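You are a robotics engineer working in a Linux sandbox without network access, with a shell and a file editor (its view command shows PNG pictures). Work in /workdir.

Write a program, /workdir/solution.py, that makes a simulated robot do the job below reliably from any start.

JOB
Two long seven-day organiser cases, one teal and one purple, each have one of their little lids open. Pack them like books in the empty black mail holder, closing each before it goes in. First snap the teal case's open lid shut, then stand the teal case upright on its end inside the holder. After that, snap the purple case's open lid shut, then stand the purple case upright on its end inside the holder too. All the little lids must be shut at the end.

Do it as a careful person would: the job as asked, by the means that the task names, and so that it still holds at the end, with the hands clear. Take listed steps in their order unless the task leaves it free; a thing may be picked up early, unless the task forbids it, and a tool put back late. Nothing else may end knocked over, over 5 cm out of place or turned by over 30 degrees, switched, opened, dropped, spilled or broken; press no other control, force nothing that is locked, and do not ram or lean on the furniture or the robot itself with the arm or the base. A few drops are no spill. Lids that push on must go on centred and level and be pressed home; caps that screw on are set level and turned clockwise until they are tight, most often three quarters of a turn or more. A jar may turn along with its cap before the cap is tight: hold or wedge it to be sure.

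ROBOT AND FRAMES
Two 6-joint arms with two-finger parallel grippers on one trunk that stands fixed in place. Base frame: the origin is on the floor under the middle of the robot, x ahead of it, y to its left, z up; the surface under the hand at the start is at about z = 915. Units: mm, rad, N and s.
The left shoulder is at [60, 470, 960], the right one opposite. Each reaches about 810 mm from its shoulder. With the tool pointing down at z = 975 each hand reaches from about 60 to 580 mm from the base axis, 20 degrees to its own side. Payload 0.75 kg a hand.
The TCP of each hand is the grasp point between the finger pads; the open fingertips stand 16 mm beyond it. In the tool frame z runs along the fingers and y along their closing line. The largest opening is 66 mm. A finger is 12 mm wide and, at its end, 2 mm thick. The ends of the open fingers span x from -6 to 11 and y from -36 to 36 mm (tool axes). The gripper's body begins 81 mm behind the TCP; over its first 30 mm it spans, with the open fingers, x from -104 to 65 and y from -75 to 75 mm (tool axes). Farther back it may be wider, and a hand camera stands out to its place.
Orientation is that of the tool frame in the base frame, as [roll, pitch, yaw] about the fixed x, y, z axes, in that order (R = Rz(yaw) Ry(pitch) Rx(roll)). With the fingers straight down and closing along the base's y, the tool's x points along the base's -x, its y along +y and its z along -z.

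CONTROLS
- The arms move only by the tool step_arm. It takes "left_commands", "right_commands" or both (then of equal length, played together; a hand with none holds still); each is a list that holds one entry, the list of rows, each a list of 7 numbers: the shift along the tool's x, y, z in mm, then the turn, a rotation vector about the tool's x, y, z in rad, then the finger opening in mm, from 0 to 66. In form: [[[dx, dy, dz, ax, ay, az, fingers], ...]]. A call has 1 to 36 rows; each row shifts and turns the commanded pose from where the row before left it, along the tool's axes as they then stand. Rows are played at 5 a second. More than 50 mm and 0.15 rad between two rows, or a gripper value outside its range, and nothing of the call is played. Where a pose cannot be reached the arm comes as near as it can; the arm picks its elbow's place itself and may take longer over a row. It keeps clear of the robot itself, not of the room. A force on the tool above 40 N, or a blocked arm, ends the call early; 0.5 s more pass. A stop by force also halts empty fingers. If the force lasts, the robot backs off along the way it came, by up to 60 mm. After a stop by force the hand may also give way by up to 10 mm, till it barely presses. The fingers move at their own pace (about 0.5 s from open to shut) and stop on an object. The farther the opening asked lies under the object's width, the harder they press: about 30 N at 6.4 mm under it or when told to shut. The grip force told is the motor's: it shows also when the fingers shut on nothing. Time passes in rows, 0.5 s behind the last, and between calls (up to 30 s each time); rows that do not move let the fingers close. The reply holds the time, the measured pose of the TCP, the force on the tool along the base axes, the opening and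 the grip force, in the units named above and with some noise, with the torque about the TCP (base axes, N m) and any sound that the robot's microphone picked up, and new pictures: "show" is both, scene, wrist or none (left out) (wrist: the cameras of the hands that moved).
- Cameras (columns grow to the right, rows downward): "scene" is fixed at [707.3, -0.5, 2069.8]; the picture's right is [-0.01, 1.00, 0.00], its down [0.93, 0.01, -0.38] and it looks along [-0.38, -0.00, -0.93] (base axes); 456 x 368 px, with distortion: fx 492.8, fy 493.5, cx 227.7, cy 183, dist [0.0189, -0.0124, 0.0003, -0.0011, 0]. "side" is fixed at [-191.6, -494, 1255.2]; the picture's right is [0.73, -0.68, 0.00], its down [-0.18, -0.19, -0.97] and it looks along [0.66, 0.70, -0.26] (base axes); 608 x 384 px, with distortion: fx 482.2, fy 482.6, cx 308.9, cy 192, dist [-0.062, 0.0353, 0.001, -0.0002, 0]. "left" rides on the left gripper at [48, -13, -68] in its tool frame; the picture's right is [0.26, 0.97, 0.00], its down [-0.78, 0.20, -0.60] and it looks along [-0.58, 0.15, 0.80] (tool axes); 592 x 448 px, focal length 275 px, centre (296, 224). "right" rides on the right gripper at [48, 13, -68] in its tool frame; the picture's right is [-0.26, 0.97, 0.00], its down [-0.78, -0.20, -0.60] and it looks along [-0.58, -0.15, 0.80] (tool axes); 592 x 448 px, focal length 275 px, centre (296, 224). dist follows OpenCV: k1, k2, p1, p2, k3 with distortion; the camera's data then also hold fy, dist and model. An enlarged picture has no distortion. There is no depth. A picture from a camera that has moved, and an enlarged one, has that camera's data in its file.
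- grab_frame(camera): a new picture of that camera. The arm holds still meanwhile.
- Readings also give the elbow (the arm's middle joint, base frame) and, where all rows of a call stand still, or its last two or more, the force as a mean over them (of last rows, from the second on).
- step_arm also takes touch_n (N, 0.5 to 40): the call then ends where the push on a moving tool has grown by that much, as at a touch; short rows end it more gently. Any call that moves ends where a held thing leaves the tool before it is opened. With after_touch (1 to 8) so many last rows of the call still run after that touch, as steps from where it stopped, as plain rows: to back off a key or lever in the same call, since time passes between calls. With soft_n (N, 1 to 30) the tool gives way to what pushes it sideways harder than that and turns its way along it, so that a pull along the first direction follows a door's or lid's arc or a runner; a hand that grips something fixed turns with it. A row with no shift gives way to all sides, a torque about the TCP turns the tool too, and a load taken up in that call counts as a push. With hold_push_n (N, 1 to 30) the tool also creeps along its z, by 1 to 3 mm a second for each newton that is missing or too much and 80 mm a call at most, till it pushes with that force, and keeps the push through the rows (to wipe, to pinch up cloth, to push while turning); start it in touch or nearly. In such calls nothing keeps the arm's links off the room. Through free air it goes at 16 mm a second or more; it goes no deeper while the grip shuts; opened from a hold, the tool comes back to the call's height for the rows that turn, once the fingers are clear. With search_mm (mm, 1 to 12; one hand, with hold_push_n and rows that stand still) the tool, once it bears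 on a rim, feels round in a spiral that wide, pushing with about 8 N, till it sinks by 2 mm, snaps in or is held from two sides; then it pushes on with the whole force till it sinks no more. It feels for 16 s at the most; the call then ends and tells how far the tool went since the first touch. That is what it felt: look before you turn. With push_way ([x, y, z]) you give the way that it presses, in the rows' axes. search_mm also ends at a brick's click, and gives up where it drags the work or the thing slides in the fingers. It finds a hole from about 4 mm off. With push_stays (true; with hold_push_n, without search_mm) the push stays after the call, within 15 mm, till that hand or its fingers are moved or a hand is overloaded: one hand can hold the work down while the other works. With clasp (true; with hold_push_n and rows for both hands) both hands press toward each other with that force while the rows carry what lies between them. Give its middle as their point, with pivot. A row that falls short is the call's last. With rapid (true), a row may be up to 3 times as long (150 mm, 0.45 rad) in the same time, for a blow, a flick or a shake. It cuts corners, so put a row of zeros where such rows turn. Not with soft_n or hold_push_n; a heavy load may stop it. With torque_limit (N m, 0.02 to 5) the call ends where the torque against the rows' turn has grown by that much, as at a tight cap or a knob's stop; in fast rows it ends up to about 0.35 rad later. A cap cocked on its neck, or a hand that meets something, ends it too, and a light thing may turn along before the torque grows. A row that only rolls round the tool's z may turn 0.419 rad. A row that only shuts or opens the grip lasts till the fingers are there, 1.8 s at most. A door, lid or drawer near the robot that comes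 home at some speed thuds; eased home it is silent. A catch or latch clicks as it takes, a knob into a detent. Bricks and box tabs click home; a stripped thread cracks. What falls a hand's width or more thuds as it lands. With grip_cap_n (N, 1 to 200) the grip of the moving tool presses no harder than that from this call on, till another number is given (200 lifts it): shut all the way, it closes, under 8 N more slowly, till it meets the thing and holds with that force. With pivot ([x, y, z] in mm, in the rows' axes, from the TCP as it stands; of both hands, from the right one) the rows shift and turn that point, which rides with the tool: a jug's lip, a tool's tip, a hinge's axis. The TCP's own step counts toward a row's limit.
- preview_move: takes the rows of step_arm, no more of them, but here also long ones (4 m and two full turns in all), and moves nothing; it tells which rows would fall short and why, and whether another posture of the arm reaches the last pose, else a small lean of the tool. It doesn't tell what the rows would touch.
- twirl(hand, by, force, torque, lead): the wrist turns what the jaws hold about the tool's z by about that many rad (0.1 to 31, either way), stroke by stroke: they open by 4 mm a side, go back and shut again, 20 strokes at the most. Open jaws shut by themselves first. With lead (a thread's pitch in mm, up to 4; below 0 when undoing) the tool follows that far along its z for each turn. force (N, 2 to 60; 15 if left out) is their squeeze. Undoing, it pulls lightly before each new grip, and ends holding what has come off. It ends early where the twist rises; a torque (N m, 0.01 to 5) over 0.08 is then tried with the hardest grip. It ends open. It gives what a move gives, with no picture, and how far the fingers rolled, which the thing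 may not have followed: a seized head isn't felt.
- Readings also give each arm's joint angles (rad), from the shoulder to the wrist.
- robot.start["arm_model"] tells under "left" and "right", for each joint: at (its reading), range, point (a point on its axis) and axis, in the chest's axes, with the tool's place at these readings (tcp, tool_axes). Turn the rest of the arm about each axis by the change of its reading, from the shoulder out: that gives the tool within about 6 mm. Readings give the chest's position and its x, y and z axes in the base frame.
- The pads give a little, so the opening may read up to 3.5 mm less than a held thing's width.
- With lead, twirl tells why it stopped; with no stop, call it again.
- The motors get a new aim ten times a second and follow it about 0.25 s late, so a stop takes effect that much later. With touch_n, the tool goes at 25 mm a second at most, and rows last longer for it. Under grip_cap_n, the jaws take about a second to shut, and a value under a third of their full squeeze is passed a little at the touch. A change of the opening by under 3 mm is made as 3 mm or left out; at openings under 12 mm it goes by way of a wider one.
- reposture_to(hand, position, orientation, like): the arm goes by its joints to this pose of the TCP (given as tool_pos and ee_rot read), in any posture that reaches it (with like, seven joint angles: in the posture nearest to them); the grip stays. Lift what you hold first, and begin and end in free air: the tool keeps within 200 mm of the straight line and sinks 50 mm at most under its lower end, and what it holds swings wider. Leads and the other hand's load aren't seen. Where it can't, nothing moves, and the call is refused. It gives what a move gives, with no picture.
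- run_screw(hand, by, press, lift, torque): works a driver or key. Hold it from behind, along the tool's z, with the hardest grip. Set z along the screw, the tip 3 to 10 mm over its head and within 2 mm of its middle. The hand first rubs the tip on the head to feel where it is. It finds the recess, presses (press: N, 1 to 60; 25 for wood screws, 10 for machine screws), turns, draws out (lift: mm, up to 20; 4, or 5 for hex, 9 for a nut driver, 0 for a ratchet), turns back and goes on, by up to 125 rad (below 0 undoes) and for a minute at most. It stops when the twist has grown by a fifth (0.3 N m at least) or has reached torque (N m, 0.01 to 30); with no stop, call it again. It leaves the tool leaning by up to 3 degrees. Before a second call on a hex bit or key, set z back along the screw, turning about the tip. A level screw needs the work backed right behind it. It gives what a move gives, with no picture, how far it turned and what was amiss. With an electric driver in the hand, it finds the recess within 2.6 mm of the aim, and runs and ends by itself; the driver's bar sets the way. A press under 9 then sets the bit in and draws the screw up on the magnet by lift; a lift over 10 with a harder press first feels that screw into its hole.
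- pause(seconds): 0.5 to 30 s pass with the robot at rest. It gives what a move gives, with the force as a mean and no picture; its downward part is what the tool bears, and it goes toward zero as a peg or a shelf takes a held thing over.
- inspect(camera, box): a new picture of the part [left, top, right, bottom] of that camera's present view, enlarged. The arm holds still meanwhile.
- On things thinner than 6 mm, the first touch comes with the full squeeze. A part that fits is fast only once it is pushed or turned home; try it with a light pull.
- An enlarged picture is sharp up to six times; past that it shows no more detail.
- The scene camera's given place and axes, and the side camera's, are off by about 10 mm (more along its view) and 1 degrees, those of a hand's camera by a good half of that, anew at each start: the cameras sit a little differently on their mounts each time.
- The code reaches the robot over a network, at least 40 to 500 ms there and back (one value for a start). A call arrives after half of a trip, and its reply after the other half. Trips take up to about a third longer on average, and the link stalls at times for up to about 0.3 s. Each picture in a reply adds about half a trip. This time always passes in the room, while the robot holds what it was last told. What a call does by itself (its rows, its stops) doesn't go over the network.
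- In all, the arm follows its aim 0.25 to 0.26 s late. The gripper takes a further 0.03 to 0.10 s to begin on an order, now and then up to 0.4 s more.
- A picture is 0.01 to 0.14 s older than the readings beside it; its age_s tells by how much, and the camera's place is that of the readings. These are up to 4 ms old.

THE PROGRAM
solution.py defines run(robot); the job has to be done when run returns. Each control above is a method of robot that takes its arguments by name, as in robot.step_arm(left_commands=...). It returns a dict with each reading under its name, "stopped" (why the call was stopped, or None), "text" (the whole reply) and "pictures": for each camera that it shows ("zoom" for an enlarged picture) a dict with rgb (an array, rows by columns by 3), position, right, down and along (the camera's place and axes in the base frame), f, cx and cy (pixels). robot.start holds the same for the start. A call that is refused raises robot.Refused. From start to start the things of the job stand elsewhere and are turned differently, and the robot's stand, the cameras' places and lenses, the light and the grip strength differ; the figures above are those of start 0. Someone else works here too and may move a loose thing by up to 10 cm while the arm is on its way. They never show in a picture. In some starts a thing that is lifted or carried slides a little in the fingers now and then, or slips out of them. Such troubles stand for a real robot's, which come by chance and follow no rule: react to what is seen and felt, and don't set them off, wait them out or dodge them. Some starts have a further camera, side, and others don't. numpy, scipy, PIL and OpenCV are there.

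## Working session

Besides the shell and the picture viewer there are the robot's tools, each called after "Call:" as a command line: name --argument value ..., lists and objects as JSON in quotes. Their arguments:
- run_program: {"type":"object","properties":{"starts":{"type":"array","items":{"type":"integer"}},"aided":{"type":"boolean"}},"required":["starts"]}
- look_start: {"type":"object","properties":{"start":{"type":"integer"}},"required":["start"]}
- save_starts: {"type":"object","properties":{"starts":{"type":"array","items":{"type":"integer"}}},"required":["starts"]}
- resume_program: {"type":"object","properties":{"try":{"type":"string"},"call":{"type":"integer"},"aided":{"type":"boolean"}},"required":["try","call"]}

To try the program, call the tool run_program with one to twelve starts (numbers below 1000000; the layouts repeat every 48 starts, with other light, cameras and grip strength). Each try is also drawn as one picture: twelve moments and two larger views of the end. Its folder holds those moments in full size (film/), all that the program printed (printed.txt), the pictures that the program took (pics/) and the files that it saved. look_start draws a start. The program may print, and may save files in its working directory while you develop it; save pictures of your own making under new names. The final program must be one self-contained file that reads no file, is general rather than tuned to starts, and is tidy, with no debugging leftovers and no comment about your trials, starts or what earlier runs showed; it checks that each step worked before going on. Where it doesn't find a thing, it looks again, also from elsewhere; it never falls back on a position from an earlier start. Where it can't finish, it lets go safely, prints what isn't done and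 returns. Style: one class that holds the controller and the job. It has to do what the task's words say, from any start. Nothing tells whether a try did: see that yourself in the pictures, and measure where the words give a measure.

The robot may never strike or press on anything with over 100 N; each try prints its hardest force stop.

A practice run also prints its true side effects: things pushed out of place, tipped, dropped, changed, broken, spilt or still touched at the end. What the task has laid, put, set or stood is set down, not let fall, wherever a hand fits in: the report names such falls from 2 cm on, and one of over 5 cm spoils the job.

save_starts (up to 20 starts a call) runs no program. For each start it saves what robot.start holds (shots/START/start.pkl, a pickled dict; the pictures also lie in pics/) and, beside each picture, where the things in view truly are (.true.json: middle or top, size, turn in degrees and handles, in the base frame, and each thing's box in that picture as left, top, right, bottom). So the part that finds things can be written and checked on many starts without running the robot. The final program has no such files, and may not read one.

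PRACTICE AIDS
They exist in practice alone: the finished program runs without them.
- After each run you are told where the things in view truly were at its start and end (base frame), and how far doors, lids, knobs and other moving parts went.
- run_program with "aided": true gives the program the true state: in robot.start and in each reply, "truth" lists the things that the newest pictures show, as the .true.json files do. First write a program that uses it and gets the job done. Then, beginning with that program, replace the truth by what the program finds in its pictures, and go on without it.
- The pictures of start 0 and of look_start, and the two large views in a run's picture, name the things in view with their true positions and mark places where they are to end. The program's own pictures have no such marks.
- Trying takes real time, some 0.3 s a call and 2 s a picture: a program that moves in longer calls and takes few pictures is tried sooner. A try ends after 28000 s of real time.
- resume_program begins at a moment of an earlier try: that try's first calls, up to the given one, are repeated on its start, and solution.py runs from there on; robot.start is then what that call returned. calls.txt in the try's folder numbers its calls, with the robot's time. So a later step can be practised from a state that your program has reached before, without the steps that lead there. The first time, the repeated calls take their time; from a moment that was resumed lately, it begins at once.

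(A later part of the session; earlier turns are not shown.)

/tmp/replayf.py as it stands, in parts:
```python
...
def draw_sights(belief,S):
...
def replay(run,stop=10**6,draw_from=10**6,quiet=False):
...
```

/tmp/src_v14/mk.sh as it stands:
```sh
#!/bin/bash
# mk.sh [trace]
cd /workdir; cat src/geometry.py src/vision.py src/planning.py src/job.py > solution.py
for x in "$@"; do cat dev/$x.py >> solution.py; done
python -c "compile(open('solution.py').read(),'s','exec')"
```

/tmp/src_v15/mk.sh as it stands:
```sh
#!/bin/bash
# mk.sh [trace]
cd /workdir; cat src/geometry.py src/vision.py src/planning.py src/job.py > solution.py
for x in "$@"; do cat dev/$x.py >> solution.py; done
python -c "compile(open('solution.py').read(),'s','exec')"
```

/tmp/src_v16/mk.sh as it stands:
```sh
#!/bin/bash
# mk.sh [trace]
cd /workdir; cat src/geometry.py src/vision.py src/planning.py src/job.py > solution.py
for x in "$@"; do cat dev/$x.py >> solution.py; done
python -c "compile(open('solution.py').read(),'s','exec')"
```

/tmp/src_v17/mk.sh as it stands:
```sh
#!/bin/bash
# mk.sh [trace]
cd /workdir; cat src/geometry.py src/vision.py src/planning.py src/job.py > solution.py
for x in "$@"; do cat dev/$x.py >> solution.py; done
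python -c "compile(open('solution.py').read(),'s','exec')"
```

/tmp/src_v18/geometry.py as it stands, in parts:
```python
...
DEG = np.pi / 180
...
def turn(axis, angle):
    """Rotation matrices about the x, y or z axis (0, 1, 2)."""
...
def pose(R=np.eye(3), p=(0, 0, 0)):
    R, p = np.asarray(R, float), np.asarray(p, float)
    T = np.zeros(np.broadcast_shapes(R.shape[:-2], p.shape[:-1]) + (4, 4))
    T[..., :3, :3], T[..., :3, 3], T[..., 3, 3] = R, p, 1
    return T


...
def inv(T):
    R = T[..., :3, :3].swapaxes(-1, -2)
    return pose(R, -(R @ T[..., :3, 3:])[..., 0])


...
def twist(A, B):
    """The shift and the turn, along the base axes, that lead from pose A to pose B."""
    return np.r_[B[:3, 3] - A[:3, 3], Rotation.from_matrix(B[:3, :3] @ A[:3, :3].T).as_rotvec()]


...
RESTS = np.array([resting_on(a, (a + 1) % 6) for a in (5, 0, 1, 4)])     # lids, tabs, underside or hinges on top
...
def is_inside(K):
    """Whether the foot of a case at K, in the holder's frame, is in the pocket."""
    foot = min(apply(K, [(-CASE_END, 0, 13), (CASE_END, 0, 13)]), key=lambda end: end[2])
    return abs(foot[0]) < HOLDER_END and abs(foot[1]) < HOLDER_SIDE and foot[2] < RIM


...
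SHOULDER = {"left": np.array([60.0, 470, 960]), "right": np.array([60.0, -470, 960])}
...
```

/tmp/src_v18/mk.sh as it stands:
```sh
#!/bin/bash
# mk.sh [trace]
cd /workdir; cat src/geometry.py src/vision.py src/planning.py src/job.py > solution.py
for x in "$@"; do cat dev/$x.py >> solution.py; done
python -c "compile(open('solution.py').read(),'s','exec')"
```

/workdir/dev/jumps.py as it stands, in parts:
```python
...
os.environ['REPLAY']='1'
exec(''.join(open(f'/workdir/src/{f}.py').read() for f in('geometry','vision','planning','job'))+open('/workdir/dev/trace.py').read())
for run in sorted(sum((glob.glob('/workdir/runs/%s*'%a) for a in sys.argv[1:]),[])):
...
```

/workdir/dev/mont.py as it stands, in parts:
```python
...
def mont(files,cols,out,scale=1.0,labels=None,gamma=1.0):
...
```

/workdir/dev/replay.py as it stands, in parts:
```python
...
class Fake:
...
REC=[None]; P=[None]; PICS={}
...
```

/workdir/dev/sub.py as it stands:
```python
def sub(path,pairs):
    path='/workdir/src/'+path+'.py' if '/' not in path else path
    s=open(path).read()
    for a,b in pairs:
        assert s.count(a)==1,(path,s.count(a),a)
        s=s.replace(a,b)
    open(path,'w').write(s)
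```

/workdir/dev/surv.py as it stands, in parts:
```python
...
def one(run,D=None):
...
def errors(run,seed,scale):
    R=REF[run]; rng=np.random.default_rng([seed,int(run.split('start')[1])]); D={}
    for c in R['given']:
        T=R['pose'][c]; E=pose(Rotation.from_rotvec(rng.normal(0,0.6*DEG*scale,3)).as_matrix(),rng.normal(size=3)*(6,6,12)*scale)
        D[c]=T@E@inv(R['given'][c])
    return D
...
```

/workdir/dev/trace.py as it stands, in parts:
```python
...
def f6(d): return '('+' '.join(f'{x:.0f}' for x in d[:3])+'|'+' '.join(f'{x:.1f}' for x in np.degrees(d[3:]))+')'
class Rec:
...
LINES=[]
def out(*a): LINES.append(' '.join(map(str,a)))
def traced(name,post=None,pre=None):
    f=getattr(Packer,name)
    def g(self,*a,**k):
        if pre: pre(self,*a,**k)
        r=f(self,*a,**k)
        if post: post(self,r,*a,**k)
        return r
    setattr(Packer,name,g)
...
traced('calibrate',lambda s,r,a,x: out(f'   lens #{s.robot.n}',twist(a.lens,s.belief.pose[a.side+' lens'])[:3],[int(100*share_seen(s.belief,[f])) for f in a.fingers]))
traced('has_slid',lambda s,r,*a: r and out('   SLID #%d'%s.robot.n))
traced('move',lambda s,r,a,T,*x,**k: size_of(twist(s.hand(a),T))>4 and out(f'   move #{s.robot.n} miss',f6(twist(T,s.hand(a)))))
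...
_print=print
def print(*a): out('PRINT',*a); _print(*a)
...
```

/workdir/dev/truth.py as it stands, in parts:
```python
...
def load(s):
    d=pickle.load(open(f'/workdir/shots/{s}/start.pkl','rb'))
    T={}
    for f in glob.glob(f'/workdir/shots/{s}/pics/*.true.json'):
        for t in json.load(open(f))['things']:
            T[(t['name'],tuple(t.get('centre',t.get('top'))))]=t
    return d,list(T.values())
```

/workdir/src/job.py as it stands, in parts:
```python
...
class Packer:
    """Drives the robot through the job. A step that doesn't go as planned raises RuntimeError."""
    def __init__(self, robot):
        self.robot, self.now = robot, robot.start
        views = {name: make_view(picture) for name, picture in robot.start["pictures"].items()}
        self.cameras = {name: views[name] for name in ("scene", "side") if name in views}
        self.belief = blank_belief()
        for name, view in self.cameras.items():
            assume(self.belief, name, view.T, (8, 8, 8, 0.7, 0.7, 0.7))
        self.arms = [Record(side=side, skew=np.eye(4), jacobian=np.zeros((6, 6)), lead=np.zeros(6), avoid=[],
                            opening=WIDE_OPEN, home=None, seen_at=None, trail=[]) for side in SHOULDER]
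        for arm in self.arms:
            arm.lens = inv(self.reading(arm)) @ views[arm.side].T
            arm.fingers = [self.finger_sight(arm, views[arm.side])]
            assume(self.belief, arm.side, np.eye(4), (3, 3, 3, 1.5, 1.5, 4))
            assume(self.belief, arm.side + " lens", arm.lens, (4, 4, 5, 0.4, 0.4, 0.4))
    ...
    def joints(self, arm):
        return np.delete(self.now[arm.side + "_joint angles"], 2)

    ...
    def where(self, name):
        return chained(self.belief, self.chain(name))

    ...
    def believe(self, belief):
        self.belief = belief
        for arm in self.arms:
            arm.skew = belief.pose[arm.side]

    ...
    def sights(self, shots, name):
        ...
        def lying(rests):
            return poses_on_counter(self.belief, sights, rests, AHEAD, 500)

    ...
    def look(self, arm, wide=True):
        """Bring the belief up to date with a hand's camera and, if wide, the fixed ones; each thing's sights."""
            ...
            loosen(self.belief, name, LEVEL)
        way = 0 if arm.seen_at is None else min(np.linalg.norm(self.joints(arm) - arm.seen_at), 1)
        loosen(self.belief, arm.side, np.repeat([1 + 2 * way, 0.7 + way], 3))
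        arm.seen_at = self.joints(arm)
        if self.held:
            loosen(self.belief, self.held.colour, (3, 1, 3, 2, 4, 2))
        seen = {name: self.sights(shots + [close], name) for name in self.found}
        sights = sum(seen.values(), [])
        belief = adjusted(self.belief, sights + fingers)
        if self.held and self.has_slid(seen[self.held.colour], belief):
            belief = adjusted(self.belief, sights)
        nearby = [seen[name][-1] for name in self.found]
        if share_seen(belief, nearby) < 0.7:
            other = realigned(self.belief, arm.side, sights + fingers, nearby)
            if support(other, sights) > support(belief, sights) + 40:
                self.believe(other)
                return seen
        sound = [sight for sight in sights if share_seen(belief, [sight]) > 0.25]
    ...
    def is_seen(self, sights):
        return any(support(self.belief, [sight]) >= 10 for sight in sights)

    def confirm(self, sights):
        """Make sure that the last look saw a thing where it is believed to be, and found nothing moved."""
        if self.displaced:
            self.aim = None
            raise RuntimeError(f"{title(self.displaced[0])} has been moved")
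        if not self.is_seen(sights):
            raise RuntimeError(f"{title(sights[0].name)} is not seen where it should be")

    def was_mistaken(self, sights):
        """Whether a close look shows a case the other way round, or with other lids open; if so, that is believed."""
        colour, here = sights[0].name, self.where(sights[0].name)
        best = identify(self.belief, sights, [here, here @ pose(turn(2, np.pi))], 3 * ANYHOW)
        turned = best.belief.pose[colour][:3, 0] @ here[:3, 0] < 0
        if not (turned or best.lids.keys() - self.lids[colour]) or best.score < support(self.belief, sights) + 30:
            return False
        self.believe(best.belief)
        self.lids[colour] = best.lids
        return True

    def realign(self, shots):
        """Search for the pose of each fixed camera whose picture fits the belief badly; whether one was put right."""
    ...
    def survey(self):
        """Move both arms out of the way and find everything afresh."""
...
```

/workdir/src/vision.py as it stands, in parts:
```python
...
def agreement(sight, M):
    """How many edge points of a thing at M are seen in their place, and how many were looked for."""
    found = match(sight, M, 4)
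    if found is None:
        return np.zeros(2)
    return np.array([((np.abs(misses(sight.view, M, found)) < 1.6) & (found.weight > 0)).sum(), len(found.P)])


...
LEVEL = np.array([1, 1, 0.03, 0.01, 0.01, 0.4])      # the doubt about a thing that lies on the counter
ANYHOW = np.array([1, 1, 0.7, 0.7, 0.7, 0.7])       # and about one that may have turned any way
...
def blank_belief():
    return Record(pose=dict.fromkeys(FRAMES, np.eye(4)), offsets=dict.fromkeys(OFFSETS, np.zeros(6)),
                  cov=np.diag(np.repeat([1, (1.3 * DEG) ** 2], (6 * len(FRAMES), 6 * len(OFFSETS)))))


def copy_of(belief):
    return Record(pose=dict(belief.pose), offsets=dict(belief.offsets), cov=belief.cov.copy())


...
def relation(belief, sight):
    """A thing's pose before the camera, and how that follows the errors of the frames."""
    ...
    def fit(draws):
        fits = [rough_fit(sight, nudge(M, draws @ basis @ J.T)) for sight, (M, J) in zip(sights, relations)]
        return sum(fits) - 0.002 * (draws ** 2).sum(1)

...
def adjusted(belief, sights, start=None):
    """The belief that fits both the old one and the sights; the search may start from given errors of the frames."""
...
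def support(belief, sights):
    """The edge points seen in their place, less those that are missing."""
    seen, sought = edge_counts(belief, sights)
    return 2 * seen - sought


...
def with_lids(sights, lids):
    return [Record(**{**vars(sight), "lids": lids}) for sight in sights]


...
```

```bash
cd /workdir; export OMP_NUM_THREADS=1 OPENBLAS_NUM_THREADS=1; python - <<'E'
import sys; sys.path.insert(0,'dev')
from sub import sub
sub('/workdir/dev/trace.py',[("traced('has_slid'","traced('realign',lambda s,r,*a: r and out('   REALIGNED #%d'%s.robot.n))\ntraced('was_mistaken',lambda s,r,S: r and out('   MISTAKEN #%d'%s.robot.n,f6(twist(np.eye(4),s.where(S[0].name))),s.lids[S[0].name]))\ntraced('has_slid'")])
E
timeout 100 python dev/surv.py ref 353 277; time timeout 470 python dev/surv.py test 0 1 1.5 277 325 327 339 348 350 353 358 341 354; python - <<'E'
import pickle
for x in pickle.load(open('/tmp/surv/last.pkl','rb')):
    if 1:
        print(x[0],x[2],round(x[3]))
        for l in x[4][1:]: print(l.split(' e')[0][:150])
E
```

```text
015_start277 [[3], [5]] (-3 5 -8|0.4 0.6 0.5) (-2 -7 7|0.0 -0.6 -0.7) -0.7) -0.8) -0.3)
018_start353 [[3], [5]] (-3 -4 8|0.4 -1.1 0.3) (2 -5 5|-0.2 0.3 0.0) 182/243,142/233 216/237,212/224 222/246,226/291
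016_start325 0 ['teal(370 133 915|0.1 0.1 0.3)', 'purple(371 133 915|0.0 -0.3 0.2)'] seen t=20 END
018_start350 0 ['teal(1 -7 -1|-0.2 -0.6 -180.0)'] 130/152,148/161 196/244,0/0 231/259,163/181
10 tests 2 bad; mean time 17.8
015_start277 [] 31
  found teal #2 False (0 0 0|0.0 0.0 0.0) {}   
  found teal #2 True (383 28 915|0.0 -0.0 3.2) {3: 70}  152/234 
  found purple #2 False (0 0 0|0.0 0.0 0.0) {}   
  found purple #2 True (380 -134 915|-0.2 0.0 -178.4) {5: 70}  158/193 
   REALIGNED #2
ERR the holder is not to be seen
survey  #6 t=10
  found teal #8 True (378 31 915|0.0 -0.0 2.7) {3: 70}  196/248,181/276 
  found purple #8 True (376 -130 915|-0.0 0.1 -178.8) {5: 70}  180/225,176/353 
  found holder #10 None (349 117 915|-0.0 0.1 1.6) {}  25/51,90/97 
  found holder #19 None (352 116 915|0.1 -0.1 1.4) {}  124/152,215/231 
  found teal #19 True (380 32 915|0.1 0.0 2.4) {3: 70}  256/303,221/283 
  found purple #19 True (378 -131 915|-0.2 -0.0 -178.8) {5: 70}  216/244,194/340 
016_start325 ['teal(370 133 915|0.1 0.1 0.3)', 'purple(371 133 915|0.0 -0.3 0.2)'] 11
  found teal #2 True (398 44 915|-0.0 0.0 1.9) {3: 70}  130/152,136/288 
  found purple #2 True (395 -115 915|0.3 -0.0 -179.6) {5: 70}  204/257,125/357 
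ERR the holder is not to be seen
survey  #6 t=20
END
016_start327 [] 15
  found teal #2 False (0 0 0|0.0 0.0 0.0) {}   
  found teal #2 True (523 27 915|0.1 0.0 -112.7) {3: 70}  218/263 
  found purple #2 True (528 -87 916|-0.1 -0.2 -134.4) {5: 70}  199/225,278/307 
  found holder #4 None (327 72 915|-0.1 0.0 45.4) {}  89/104,148/169 
  found holder #14 None (327 72 915|-0.0 0.2 45.7) {}  114/153,228/256 
  found teal #14 True (503 59 915|-0.2 0.1 -111.3) {3: 70}  241/269,232/262 
  found purple #14 True (524 -87 915|0.1 -0.2 -134.0) {5: 70}  234/249,292/305 
017_start339 [] 21
  found teal #2 False (0 0 0|0.0 0.0 0.0) {}   
  found teal #2 True (546 -93 915|0.0 0.1 176.2) {3: 70}  230/300 
  found purple #2 False (0 0 0|0.0 0.0 0.0) {}   
  found purple #2 True (403 -245 915|-0.2 -0.3 -168.4) {5: 70}  184/280 
   REALIGNED #2
  found holder #4 None (382 14 915|-0.1 0.2 1.7) {}  91/151,171/187 
  found holder #12 None (382 15 915|-0.2 -0.0 2.9) {}  154/226,153/171 
  found teal #12 True (531 -75 915|-0.1 -0.0 175.1) {3: 70}  265/304,281/320 
  found purple #12 True (380 -226 915|-0.1 -0.1 -169.8) {5: 70}  222/284,254/275 
017_start341 [] 19
  found teal #2 True (461 165 915|-0.1 -0.0 -119.9) {3: 70}  251/286,258/312 
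  found purple #2 True (554 100 915|-0.1 0.0 -126.7) {5: 70}  230/281,212/305 
  found holder #4 None (318 228 915|-0.1 -0.1 43.8) {}  34/55,144/151 
  found holder #13 None (325 236 915|-0.1 0.1 44.1) {}  106/167,0/11 
  found teal #13 True (453 159 915|0.2 0.2 -119.6) {3: 70}  261/289,261/284 
  found purple #13 True (548 101 916|0.1 -0.0 -126.8) {5: 70}  257/280,127/259 
018_start348 [] 18
  found teal #2 True (349 222 915|-0.0 0.1 33.6) {4: 70}  197/286,163/255 
  found purple #2 True (409 109 914|-0.1 -0.1 51.5) {5: 70}  264/305,61/257 
   REALIGNED #2
  found holder #4 None (213 244 916|-0.1 0.2 44.1) {}  210/229,89/146 
  found holder #15 None (214 246 915|0.1 0.2 44.6) {}  207/240,189/252 
  found teal #15 True (357 227 915|-0.1 0.1 34.3) {3: 70}  255/275,136/158 
  found purple #15 True (413 121 915|-0.1 0.1 51.7) {5: 70}  287/304,163/202 
018_start350 ['teal(1 -7 -1|-0.2 -0.6 -180.0)'] 21
  found teal #2 True (476 -90 915|-0.0 -0.1 15.0) {3: 70}  262/305,171/209 
  found purple #2 True (362 -212 915|0.1 0.3 169.9) {5: 70}  206/247,263/308 
  found holder #4 None (374 32 915|-0.0 0.0 0.0) {}  125/153,198/225 
  found holder #12 None (372 30 915|-0.1 0.0 0.2) {}  130/152,148/161 
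  found teal #12 True (473 -105 915|-0.2 -0.2 -165.1) {3: 70}  196/244,0/0 
  found purple #12 True (361 -215 915|0.0 -0.1 169.7) {5: 70}  231/259,163/181 
018_start353 [] 15
  found teal #2 True (407 192 915|-0.0 0.1 23.3) {3: 70}  214/252,202/290 
  found purple #2 True (499 111 915|-0.0 0.1 50.3) {5: 70}  190/235,175/279 
  found holder #4 None (324 293 915|-0.0 0.2 44.8) {}  169/214,137/214 
  found holder #16 None (324 295 915|-0.0 0.0 45.2) {}  172/242,151/233 
  found teal #16 True (407 198 915|0.1 0.1 23.4) {3: 70}  228/252,212/228 
  found purple #16 True (497 114 916|-0.2 0.1 50.4) {5: 70}  224/246,227/291 
018_start354 [] 15
  found teal #2 True (383 -136 915|0.0 -0.1 8.1) {3: 70}  254/348,229/282 
  found purple #2 True (378 -255 915|0.0 -0.0 178.6) {5: 70}  223/297,155/308 
  found holder #4 None (367 -14 916|0.1 -0.0 0.9) {}  177/203,207/246 
  found holder #10 None (367 -16 915|0.1 -0.0 1.0) {}  141/204,93/97 
  found teal #10 True (372 -143 916|0.1 -0.1 8.0) {3: 70}  280/333,213/242 
  found purple #10 True (372 -260 915|-0.1 -0.1 179.0) {5: 70}  254/272,162/261 
018_start358 [] 12
  found teal #2 True (370 -128 915|-0.2 0.0 -6.7) {3: 70}  269/302,220/265 
  found purple #2 True (437 -204 915|0.1 -0.2 1.7) {5: 70}  226/319,244/288 
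  found holder #4 None (377 25 915|0.3 -0.0 0.3) {}  123/167,244/256 
  found holder #13 None (377 25 915|0.2 0.1 0.5) {}  124/167,166/173 
  found teal #13 True (375 -129 915|-0.0 -0.1 -6.7) {3: 70}  269/300,0/0 
  found purple #13 True (439 -209 915|-0.1 -0.1 1.9) {5: 70}  256/333,17/23 
real	1m32.810s
user	2m54.580s
sys	0m1.720s
```

```bash
cd /workdir; export OMP_NUM_THREADS=1 OPENBLAS_NUM_THREADS=1; cat > /tmp/dsurv.py <<'E'
import sys
A=sys.argv[1:]; sys.argv=['x']
exec(open('/workdir/dev/surv.py').read())
ims=[]; _id=identify
def identify(belief,sights,places,spread,*a):
    for T in places:
        f=_id(belief,sights,[T],spread,*a); n=sights[0].name
        if n in A[3].split(',') and REC[0].n>=int(A[4]):
            seen=with_lids(sights,f.lids); _print('   fit',n,REC[0].n,f6(twist(np.eye(4),T)),f6(twist(np.eye(4),f.belief.pose[n])),f.score,f.lids,[agreement(s,relation(f.belief,s)[0]).tolist() for s in seen]); ims.extend(draw_sights(f.belief,seen))
    return _id(belief,sights,places,spread,*a)
p=one(A[0],errors(A[0],int(A[1]),float(A[2])))
for l in LINES: _print(l.split(' e')[0])
mont(ims[:8],2,'/tmp/replay.png',1.3)
E
timeout 200 python /tmp/dsurv.py 018_start350 0 1.5 teal 10; head -8 runs/016_start325/trace.txt | cut -c1-100
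```

```text
   fit teal 12 (472 -99 915|0.1 0.1 14.4) (472 -99 915|0.1 0.1 13.9) 91.0 {3: 1.2217304763960306} [[197, 303], [0.0, 0.0]]
   fit teal 12 (472 -102 915|-0.2 -0.2 -166.2) (473 -105 915|-0.2 -0.2 -165.1) 148.0 {3: 1.2217304763960306} [[196, 244], [0.0, 0.0]]
   fit teal 12 (418 -116 915|-0.1 -0.0 20.0) (469 -99 915|-0.1 -0.0 14.0) 95.0 {3: 1.2217304763960306} [[199, 303], [0.0, 0.0]]
survey  #0 t=0
  found teal #2 True (476 -90 915|-0.0 -0.1 15.0) {3: 70}  262/305,171/209 
  found purple #2 True (362 -212 915|0.1 0.3 169.9) {5: 70}  206/247,263/308 
  found holder #4 None (374 32 915|-0.0 0.0 0.0) {}  125/153,198/225 
  found holder #12 None (372 30 915|-0.1 0.0 0.2) {}  130/152,148/161 
  found teal #12 True (473 -105 915|-0.2 -0.2 -165.1) {3: 70}  196/244,0/0 
  found purple #12 True (361 -215 915|0.0 -0.1 169.7) {5: 70}  231/259,163/181 
survey  #0 t=0
  found teal #2 True (406 27 915|-0.0 -0.0 1.2) {3: 70}  160/199,138/290  et(2 -5 -0|0.6 -0.0 -0.5)
  found purple #2 True (403 -133 915|0.1 0.0 179.9) {5: 70}  214/254,126/357  et(3 -4 -0|0.6 -0.0 -0
  found holder #4 None (379 114 915|-0.0 -0.1 -0.1) {}  70/89,50/73  et(3 -5 -0|0.6 -0.0 -0.3) ep(3 
  found holder #11 None (381 117 915|-0.0 0.0 -0.0) {}  114/170,202/239  et(5 -2 -1|0.9 -0.2 -0.3) e
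  found teal #11 True (407 32 915|-0.1 -0.0 1.7) {3: 70}  252/299,178/284  ep(2 1 -1|-0.7 0.0 0.2) e
  found purple #11 True (403 -128 915|-0.1 -0.1 -179.6) {5: 70}  232/255,139/339  eh(4 -1 -0|-0.0 -0
drag teal #11 t=23
```

View /tmp/replay.png

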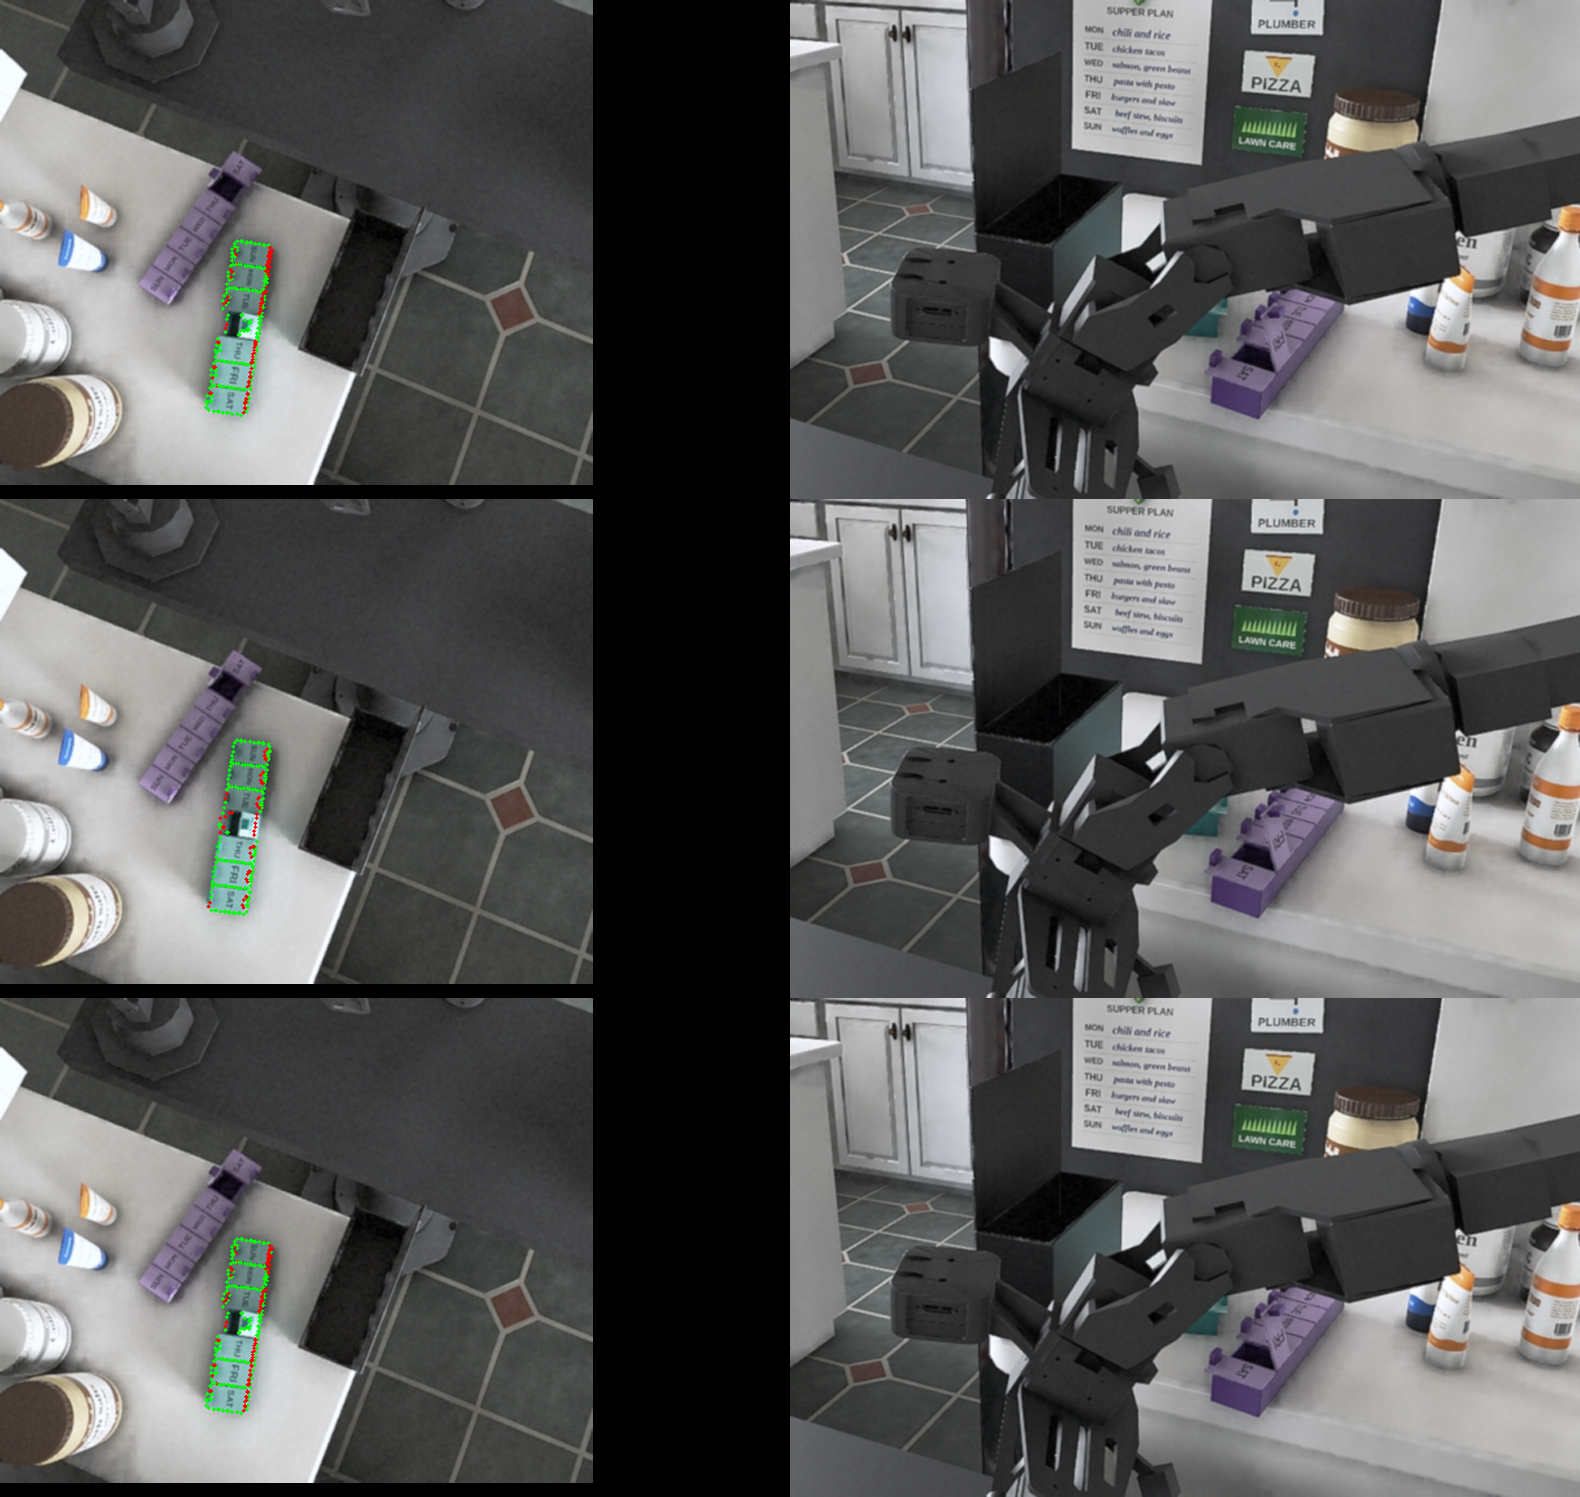

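```bash
cd /workdir; export OMP_NUM_THREADS=1 OPENBLAS_NUM_THREADS=1; python - <<'E'
import sys; sys.path.insert(0,'dev')
from sub import sub
sub('job',[
('''        H = self.where("holder")
        if "holder" in self.found and is_inside(inv(H) @ here):
            yield identify(self.belief, sights, [here], 3 * ANYHOW)
        yield fit(lying(RESTS[:1]), LEVEL, 30 * LEVEL, sights[0].name not in self.touched)
''','''        H, fewest = self.where("holder"), int(sights[0].name not in self.touched)
        if "holder" in self.found and is_inside(inv(H) @ here):
            yield identify(self.belief, sights, [here], 3 * ANYHOW)
        yield max(identify(self.belief, sights, [here], 3 * LEVEL, fewest),
                  fit(lying(RESTS[:1]), LEVEL, 30 * LEVEL, fewest), key=lambda result: result.score)
'''),
])
E
(timeout 3000 python dev/surv.py test 0 3 1.5 > /tmp/surv1.txt 2>&1 &); sleep 575; cat /tmp/surv1.txt
```

```text
016_start325 0 ['teal(370 133 915|0.1 0.1 0.3)', 'purple(371 133 915|0.0 -0.3 0.2)'] seen t=20 END
018_start350 0 ['teal(1 -7 -1|-0.2 -0.6 -180.0)'] 130/152,148/161 196/244,0/0 231/259,163/181
```

```bash
cd /workdir; export OMP_NUM_THREADS=1 OPENBLAS_NUM_THREADS=1; timeout 300 python /tmp/dsurv.py 018_start350 0 1.5 teal 10 | head -5;  timeout 300 python /tmp/dsurv.py 018_start350 1 0.01 teal 10 | head -5; grep -n "def case_boxes" -A22 src/geometry.py
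```

```text
   fit teal 12 (472 -97 915|-0.0 0.0 15.0) (472 -97 915|-0.0 0.0 14.2) 105.0 {3: 1.2217304763960306} [[204, 303], [0.0, 0.0]]
   fit teal 12 (472 -99 915|0.1 0.1 14.4) (472 -99 915|0.1 0.1 13.9) 91.0 {3: 1.2217304763960306} [[197, 303], [0.0, 0.0]]
   fit teal 12 (472 -102 915|-0.2 -0.2 -166.2) (473 -105 915|-0.2 -0.2 -165.1) 148.0 {3: 1.2217304763960306} [[196, 244], [0.0, 0.0]]
   fit teal 12 (418 -116 915|-0.1 -0.0 20.0) (469 -99 915|-0.1 -0.0 14.0) 95.0 {3: 1.2217304763960306} [[199, 303], [0.0, 0.0]]
survey  #0 t=0
   fit teal 12 (478 -110 915|0.0 -0.1 14.6) (478 -110 915|0.0 -0.1 14.1) 99.0 {3: 1.2217304763960306} [[201, 303], [0.0, 0.0]]
   fit teal 12 (478 -112 914|-0.1 -0.0 14.4) (478 -112 915|-0.1 -0.0 13.9) 91.0 {3: 1.2217304763960306} [[197, 303], [0.0, 0.0]]
   fit teal 12 (478 -115 915|-0.2 0.1 -165.7) (479 -117 915|-0.2 0.1 -165.2) 144.0 {3: 1.2217304763960306} [[194, 244], [0.0, 0.0]]
   fit teal 12 (422 -134 915|-0.2 -0.0 -162.5) (477 -118 915|-0.2 -0.0 -165.2) 146.0 {3: 1.2217304763960306} [[195, 244], [0.0, 0.0]]
survey  #0 t=0
147:def case_boxes(lids):
148-    """The body, then each lid and its tab; lids maps the open lids to their angles."""
149-    boxes = [box((-CASE_END, -22, 0), (CASE_END, 22, 26))]
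150-    for i in range(LIDS):
151-        F = lid_frame(i, lids.get(i, 0.0))
152-        boxes += [box((-16.4, -52, -1), (16.4, 0, 1), F), box((-7, -51.8, 1), (7, -46.8, 12), F)]
153-    return boxes
154-
155-
156-def tab_boxes(lids):
157-    """What stands out above a case: its tabs and its open lids."""
158-    return [box((-17, -52, -1), (17, 0, 12), lid_frame(i, lids[i])) if i in lids else case_boxes({})[2 + 2 * i]
159-            for i in range(LIDS)]
160-
161-
162-def case_solid(T, lids=()):
163-    """A case's rough shape, as an obstacle."""
164-    boxes = [box((-CASE_END, -30, 0), (CASE_END, 22, 28)), box((-109, -30, 28), (109, -25, 39))]
165-    return moved(T, boxes + [tab_boxes(lids)[i] for i in lids])
166-
167-
168-def holder_solid(T=np.eye(4)):
169-    """The pocket, taken as filled, and the back plate."""
```

```bash
cd /workdir; export OMP_NUM_THREADS=1 OPENBLAS_NUM_THREADS=1; python - <<'E'
import sys; sys.path.insert(0,'dev')
from sub import sub
sub('job',[('here @ pose(turn(2, np.pi))]','here @ pose(turn(2, np.pi), (0, -8, 0))]')])
E
cat > dev/flip.py <<'E'
# flip.py MODE runs...: the belief is made wrong before the first close look; is it put right?
import sys,glob
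A=sys.argv[1:]; sys.argv=['x']
exec(open('/workdir/dev/replay.py').read().split("if __name__")[0])
from multiprocessing import Pool
import copy
def _park(s,arm): arm.home=s.joints(arm)
Packer.park=_park; Packer.reach=lambda s,a,T: True
def test(run):
    f=Fake(run,10**6); r=Rec(f); REC[0]=r; p=P[0]=Packer(r)
    for _ in range(3):
        try: p.survey(); break
        except RuntimeError: pass
    side=[kw['camera'] for n,kw,_ in f.log if n=='grab_frame' and kw['camera'] in SHOULDER][0]; arm=p.arms[side=='right']
    state=(f.i,set(f.used),dict(f.last),copy_of(p.belief),list(arm.fingers),[a.jacobian for a in p.arms]); txt=run
    for mode in('ok','flip','nolid','flip nolid','lid4'):
        f.i,f.used,f.last=state[0],set(state[1]),dict(state[2]); p.now=f.last; p.believe(copy_of(state[3])); arm.fingers=list(state[4]); arm.seen_at=None
        for a,j in zip(p.arms,state[5]): a.jacobian=j
        T0=p.where('teal'); p.lids['teal']={} if 'nolid' in mode else {4 if mode=='lid4' else 3:70*DEG}
        if 'flip' in mode: p.belief.pose['teal']=T0@pose(turn(2,np.pi),(0,-8,0))
        S=p.look(arm)['teal']; before=support(p.belief,S); seen=p.is_seen(S); m=p.was_mistaken(S); S=with_lids(S,p.lids['teal'])
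        good=p.where('teal')[:3,0]@T0[:3,0]>0 and set(p.lids['teal'])=={3}
        txt+=f" | {mode} {before:.0f}>{support(p.belief,S):.0f} {'M'*m}{'' if good else ' BAD'}{'' if seen else ' unseen'}"
    return txt
RUNS=[r.split('/')[-2] for r in sorted(glob.glob('/workdir/runs/*/log.pkl')) if any(x in r for x in A)]
for t in Pool(2).imap(test,RUNS,1): _print(t,flush=True)
E
sleep 420; cat /tmp/surv1.txt
```

```text
016_start325 0 ['teal(370 133 915|0.1 0.1 0.3)', 'purple(371 133 915|0.0 -0.3 0.2)'] seen t=20 END
018_start350 0 ['teal(1 -7 -1|-0.2 -0.6 -180.0)'] 130/152,148/161 196/244,0/0 231/259,163/181
018_start350 1 ['teal(0 -5 -2|-0.4 -0.3 -179.6)'] 134/152,145/155 196/242,0/0 233/255,185/218
```

```bash
cd /workdir; export OMP_NUM_THREADS=1 OPENBLAS_NUM_THREADS=1; sleep 200; cat /tmp/surv1.txt; (timeout 2000 python dev/flip.py 017_ 018_ > /tmp/flip.txt 2>&1 &); sleep 360; cat /tmp/flip.txt
```

```text
016_start325 0 ['teal(370 133 915|0.1 0.1 0.3)', 'purple(371 133 915|0.0 -0.3 0.2)'] seen t=20 END
018_start350 0 ['teal(1 -7 -1|-0.2 -0.6 -180.0)'] 130/152,148/161 196/244,0/0 231/259,163/181
018_start350 1 ['teal(0 -5 -2|-0.4 -0.3 -179.6)'] 134/152,145/155 196/242,0/0 233/255,185/218
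018_start350 2 ['teal(1 -7 -1|-0.1 -0.4 -179.6)'] 130/153,144/156 195/243,0/0 233/259,197/225
017_start336 | ok 636>636  | flip -273>634 M unseen | nolid 452>628 M | flip nolid -241>632 M unseen | lid4 311>628 M
017_start337 | ok 419>419  | flip -208>358 M unseen | nolid 239>401 M | flip nolid -191>362 M unseen | lid4 155>394 M
017_start338 | ok 314>314  | flip -92>320 M | nolid 193>319 M | flip nolid -59>322 M | lid4 103>321 M
017_start339 | ok 510>510  | flip 41>549 M | nolid 435>548 M | flip nolid 59>545 M | lid4 404>551 M
017_start341 | ok 437>437  | flip 110>463 M | nolid 324>464 M | flip nolid 138>460 M | lid4 310>460 M
017_start342 | ok 268>268  | flip 264>264  | nolid 151>255 M | flip nolid 155>258 M | lid4 97>256 M
017_start344 | ok 634>634  | flip 5>316 M | nolid 495>625 M | flip nolid 115>414 M | lid4 387>620 M
017_start345 | ok 584>584  | flip -94>541 M | nolid 393>560 M | flip nolid -20>536 M | lid4 290>546 M
017_start346 | ok 476>476  | flip 473>473  | nolid 313>472 M | flip nolid 316>472 M | lid4 236>472 M
017_start347 | ok 524>524  | flip 454>454  | nolid 441>523 M | flip nolid 441>539 M | lid4 345>488 M
018_start348 | ok 435>435  | flip 447>447  | nolid 281>428 M | flip nolid 293>429 M | lid4 224>428 M
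```

```bash
cd /workdir; export OMP_NUM_THREADS=1 OPENBLAS_NUM_THREADS=1; python - <<'E'
import sys; sys.path.insert(0,'dev')
from sub import sub
sub('job',[
('''        if not (turned or best.lids.keys() - self.lids[colour]) or best.score < support(self.belief, sights) + 30:
            return False
''','''        otherwise = turned or best.lids.keys() - self.lids[colour]
        if not otherwise or best.score < max(support(self.belief, sights), 0) + 40:
            return False
'''),
('''        self.confirm(sights)
        if self.was_mistaken(sights):
            return False
''','''        if self.was_mistaken(sights):
            return False
        self.confirm(sights)
'''),
('''        self.confirm(sights)
        if self.was_mistaken(sights):
            return
        self.touched''','''        if self.was_mistaken(sights):
            return
        self.confirm(sights)
        self.touched'''),
])
E
sleep 200; tail -1 /tmp/surv1.txt; tail -n +12 /tmp/flip.txt; cat dev/mv.sh; cat dev/mock*.py | head -120
```

```text
147 tests 4 bad; mean time 19.2
018_start350 | ok 419>419  | flip 111>111  BAD | nolid 322>401 M | flip nolid 14>14  BAD | lid4 225>399 M
018_start351 | ok 429>429  | flip -106>364 M | nolid 259>423 M | flip nolid -129>395 M unseen | lid4 147>425 M
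018_start352 | ok 303>303  | flip 309>309  | nolid 180>284 M | flip nolid 190>286 M | lid4 134>282 M
018_start353 | ok 487>487  | flip -103>466 M | nolid 347>486 M | flip nolid -148>466 M | lid4 256>488 M
018_start354 | ok 543>543  | flip -36>200 M BAD | nolid 511>554 M | flip nolid -39>266 M | lid4 430>550 M
018_start355 | ok 493>493  | flip 41>169 M | nolid 377>490 M | flip nolid 65>168 M | lid4 275>490 M
018_start356 | ok 450>450  | flip -142>145 M BAD | nolid 342>452 M | flip nolid -47>452 M | lid4 227>452 M
018_start358 | ok 270>270  | flip 54>360 M | nolid 138>267 M | flip nolid 66>359 M | lid4 107>262 M
#!/bin/bash
# verbose mock, condensed
export OMP_NUM_THREADS=1 OPENBLAS_NUM_THREADS=1; cd /workdir; rm -f /tmp/mv_*.txt
echo "$@" | tr ' ' '\n' | xargs -P2 -I{} sh -c "timeout 400 python -W ignore dev/mock.py v {} > /tmp/mv_{}.txt 2>&1"
for k in "$@"; do cat /tmp/mv_$k.txt; done | grep -v '^let_go\|^survey\|^take\|stroke\|^shut\|^stand\|^lay' | sed 's/plan_standing //; s/face 0 //; s/ x\[[^]]*\]//' | cut -c1-200
# kinematic mock with oracle vision: mock.py [v] layouts...
import sys,os,pickle,time
os.environ['REPLAY']='1'
exec(''.join(open(f'/workdir/src/{f}.py').read() for f in('geometry','vision','planning','job'))+open('/workdir/dev/trace.py').read())
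Ls=pickle.load(open('/workdir/dev/layouts.pkl','rb'))
class Mock:
    class Refused(Exception): pass
    def __init__(s,k):
        s.start=pickle.load(open(next(p for p in (f'/workdir/shots/{k+48*j}/start.pkl' for j in range(99)) if os.path.exists(p)),'rb')); s.O=dict(Ls[k]['O']); s.lids={'teal':{3:70*DEG},'purple':{5:70*DEG},'holder':{}}
        s.now={a:b for a,b in s.start.items() if a!='pictures'}; s.held=None; s.room=s.O['holder']; s.low={}; s.n=0; s.truth={}; s.rows=0
        s.T={a:pose(Rotation.from_euler('xyz',s.now[a+'_ee_rot']).as_matrix(),s.now[a+'_tool_pos']) for a in SHOULDER}
    def note(s,k,g):
        if g<s.low.get(k,(8,))[0]: s.low[k]=(round(float(g)),s.n)
    def step_arm(s,left_commands=None,right_commands=None,hold_push_n=None,push_way=None):
        a='left' if left_commands else 'right'; rows=np.array((left_commands or right_commands)[0]); text=''; s.n+=1; r=s.now=dict(s.now); r['stopped']=None; r.pop('heard',0); T0=s.T[a]
        assert len(rows)<=36 and np.linalg.norm(rows[:,:3],axis=1).max()<=50 and np.linalg.norm(rows[:,3:6],axis=1).max()<=0.15
        r['clock']+=0.2*len(rows)+0.8
        for row in rows:
            T=s.T[a]@pose(Rotation.from_rotvec(row[3:6]).as_matrix(),row[:3]); q=inverse(a,T)
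            if np.isnan(q).any() and s.n<2: continue
            if not leeway(q+(0,0,0.3*(q[2]<1),0,0,0))>-0.1: text='out of reach'; break
            s.T[a]=T; r[a+'_joint angles']=np.insert(q,2,0)
            if row[6]<10 and not s.held:
                was=r[a+'_width']; r[a+'_width']=0
                for c in COLOURS:
                    p=apply(inv(s.O[c]),T[:3,3])
                    if abs(p[0])<119 and abs(p[1])<20 and -8<p[2]<34 and was!=0: s.held=(a,c,inv(T)@s.O[c]); r[a+'_width']=49
            elif row[6]>=10:
                r[a+'_width']=row[6]
                if s.held and s.held[0]==a: s.held=None
            if s.held and s.held[0]==a: s.O[s.held[1]]=T@s.held[2]
            P,rad=arm_balls(a,q,r[a+'_width'],np.eye(4)); o='left' if a=='right' else 'right'
            for k,b in dict(holder=holder_solid(s.O['holder']),room=moved(s.room,KEEP_OUT)+ROBOT_STAND,arm=arm_solid(o,np.delete(r[o+'_joint angles'],2))).items():
                s.note(k,gaps(P,rad,b))
                if s.held and s.held[0]==a and k=='holder' and len(rows)<6 and np.abs(rows[:,:3]).max()>9: s.note('swing',swing_clearances(T[None],s.held[2],Record(holder=b,standing=[]))[0])
                if s.held and s.held[0]==a: s.note('case-'+k,gaps(apply(s.O[s.held[1]],CASE_POINTS),0,holder_walls(s.O['holder']) if k=='holder' else b))
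        if hold_push_n and s.held:
            d=shift(z=915+4*bool(abs(s.O[s.held[1]][2,0])>0.7)-apply(s.O[s.held[1]],CASE_POINTS)[:,2].min()); s.T[a]=d@s.T[a]; s.O[s.held[1]]=d@s.O[s.held[1]]; r[a+'_joint angles']=np.insert(inverse(a,s.T[a]),2,0)
        elif hold_push_n:
            c=min(COLOURS,key=lambda c: gaps(T0[None,:3,3],0,case_solid(s.O[c])))
            if hold_push_n>7: r['heard']='click'; s.lids[c]={}
            else: s.O[c]=shift(*(s.T[a]-T0)[:2,3])@s.O[c]
        r[a+'_tool_pos']=s.T[a][:3,3]; r[a+'_ee_rot']=Rotation.from_matrix(s.T[a][:3,:3]).as_euler('xyz'); r['text']=text
        return r
class Oracle(Packer):
    def wide_shots(s,*a): return []
    whole_shots=wide_shots
    def find(s,name):
        s.belief.pose[name]=inv(chained(s.belief,s.chain(name)[:-1]))@s.robot.O[name]; s.found=list(dict.fromkeys(s.found+[name])); return True
    def find_holder(s,shots): s.find('holder')
    def find_case(s,c,shots): s.lids[c]=dict(s.robot.lids[c]); return s.find(c)
    def waypoints(s,arm,poses): return poses
    def has_moved(s,*a): return False
    def confirm(s,*a): pass
    def is_seen(s,*a): return True
    def still_holds(s,*a): return True
    def look(s,arm=None,*a,**k):
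        if not s.held:
            for n in s.found: s.find(n)
        return {n:[Record(name=n)] for n in s.found}
def read_lids(belief,sights,angles=0): return dict(CUR.lids[sights[0].name])
if __name__=='__main__':
    V='v' in sys.argv; _pt=plan_travel
    def plan_travel(*a):
        t=time.time(); w=_pt(*a); TT.append(time.time()-t)
        if w is None or TT[-1]>1.5: pickle.dump(a,open(f'/tmp/way_{k}_{CUR.n}.pkl','wb'))
        return w
    _print0=_print; _print=lambda *a: None
    for k in [int(a) for a in sys.argv[1:] if a.isdigit()] or sorted(Ls):
        MOST_SETBACKS=1; CUR=Mock(k); t=time.time(); LINES.clear(); TT=[]; p=Oracle(CUR)
        try: p.run()
        except Exception: out('PRINT '+traceback.format_exc()[-300:])
        if V: _print0('\n'.join(l for l in LINES if 'press' not in l or 'p' in sys.argv))
        risks=[l.split('risk ')[1].split()[0]+l.split()[2][0]+'M'*('goal' in l)+'D'*('stroke' in l and l.count('[')>3) for l in LINES if 'risk' in l]
        _print0(k,len(p.packed),f"t={CUR.now['clock']:.0f} cpu {time.time()-t:.0f} travel {sum(TT):.0f}",' '.join(risks),CUR.low,sorted({l[6:].replace('setback: ','') for l in LINES if l.startswith('PRINT')}) or '',flush=True)
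```

```bash
cd /workdir; export OMP_NUM_THREADS=1 OPENBLAS_NUM_THREADS=1; python - <<'E'
import sys; sys.path.insert(0,'dev')
from sub import sub
sub('job',[
('''        colour, here = sights[0].name, self.where(sights[0].name)
        best = identify(self.belief, sights, [here, here @ pose(turn(2, np.pi), (0, -8, 0))], 3 * ANYHOW)
''','''        colour, here = sights[0].name, self.prior.pose[sights[0].name]
        best = identify(self.prior, sights, [here, here @ pose(turn(2, np.pi), (0, -8, 0))], 3 * LEVEL)
'''),
('''        belief = adjusted(self.belief, sights + fingers)
        if self.held and''','''        self.prior, belief = self.belief, adjusted(self.belief, sights + fingers)
        if self.held and'''),
('''        self.belief = blank_belief()
''','''        self.belief = self.prior = blank_belief()      # as it is now, and as it was before the last look
'''),
])
sub('/workdir/dev/mock.py',[("    def confirm(s,*a): pass\n","    def confirm(s,*a): pass\n    def realign(s,*a): return False\n    def was_mistaken(s,*a): return False\n")])
E
timeout 570 python dev/flip.py 018_ 017_start344 017_start337
```

```text
017_start337 | ok 419>419  | flip -208>417 M unseen | nolid 239>417 M | flip nolid -191>417 M unseen | lid4 155>417 M
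017_start344 | ok 634>634  | flip 5>579 M | nolid 495>579 M | flip nolid 115>579 M | lid4 387>579 M
018_start348 | ok 435>435  | flip 447>447  | nolid 281>425 M | flip nolid 293>427 M | lid4 224>425 M
018_start350 | ok 419>419  | flip 111>408 M | nolid 322>408 M | flip nolid 14>408 M | lid4 225>408 M
018_start351 | ok 429>429  | flip -106>416 M | nolid 259>416 M | flip nolid -129>416 M unseen | lid4 147>416 M
018_start352 | ok 303>303  | flip 309>309  | nolid 180>265 M | flip nolid 190>262 M | lid4 134>265 M
018_start353 | ok 487>487  | flip -103>463 M | nolid 347>463 M | flip nolid -148>463 M | lid4 256>463 M
018_start354 | ok 543>543  | flip -36>543 M | nolid 511>511  BAD | flip nolid -39>543 M | lid4 430>543 M
018_start355 | ok 493>493  | flip 41>497 M | nolid 377>497 M | flip nolid 65>497 M | lid4 275>497 M
018_start356 | ok 450>450  | flip -142>446 M | nolid 342>446 M | flip nolid -47>446 M | lid4 227>446 M
018_start358 | ok 270>270  | flip 54>357 M | nolid 138>357 M | flip nolid 66>357 M | lid4 107>357 M
018_start359 | ok 433>433  | flip 435>435  | nolid 278>392 M | flip nolid 288>360 M | lid4 161>392 M
```

```bash
cd /workdir; export OMP_NUM_THREADS=1 OPENBLAS_NUM_THREADS=1; python - <<'E'
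import sys; sys.path.insert(0,'dev')
from sub import sub
sub('job',[('max(support(self.belief, sights), 0) + 40:\n            return False\n        self.believe(best.belief)\n        self.lids','max(support(self.belief, sights), 0) + 30:\n            return False\n        self.believe(best.belief)\n        self.lids')])
E
awk 'length>120' src/*.py; timeout 300 python -W ignore dev/mock.py 17 1; timeout 250 python dev/replay.py 018_start353 30 | cut -c1-170; src/mk.sh trace; cp -r src /tmp/src_v19
```

```text
17 2 t=349 cpu 48 travel 9 0.8l 6.6lM 2.8l 3.4l 6.1rM 4.7lM 2.6l {} 
1 2 t=264 cpu 30 travel 12 0.0rD 0.7r 10.4rM 7.3r 1.4r 2.5r {'case-holder': (5, 80), 'holder': (4, 89)} 
survey  #0 t=0
  found teal #2 True (351 197 915|0.1 -0.1 23.2) {3: 70}  212/253,102/285 
  found purple #2 True (454 107 914|0.0 -0.1 50.4) {5: 70}  232/290,84/280 
   REALIGNED #2
  found holder #4 None (283 297 915|0.1 0.3 44.8) {}  182/200,123/204 
  found holder #16 None (286 298 915|-0.0 0.3 45.5) {}  182/243,142/233 
  found teal #16 True (369 200 914|-0.0 0.2 23.6) {3: 70}  216/237,212/224 
  found purple #16 True (462 117 915|-0.2 0.2 50.9) {5: 70}  222/246,226/291 
drag teal #16 t=35
  stroke 0s left risk 0.0 z[ 0.  0. -1.] x[ 0.9 -0.5  0. ] at [65.4  5.4 53. ] [-13.3 -26.9   0.1]
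   lens #25 [-7.1  7.1  3.8] [63, 95, 76]
   look #25 h:211/243,137/216,8/10 t:224/234,209/221,86/96 p:258/283,221/277,52/54 skew(2 16 -16|-4.2 4.2 -4.2)
   look #28 h:13/13 t:87/99 p:18/18 skew(3 16 -17|-3.4 4.8 -4.0)
   press 7 #37 (0 0 0|0.0 0.0 0.0) [2.6, -17.2, -1.0]
   press 7 #40 (0 0 0|0.0 0.0 0.0) [2.6, -17.2, -1.0]
   press 7 #43 (0 0 0|0.0 0.0 0.0) [2.6, -17.2, -1.0]
```

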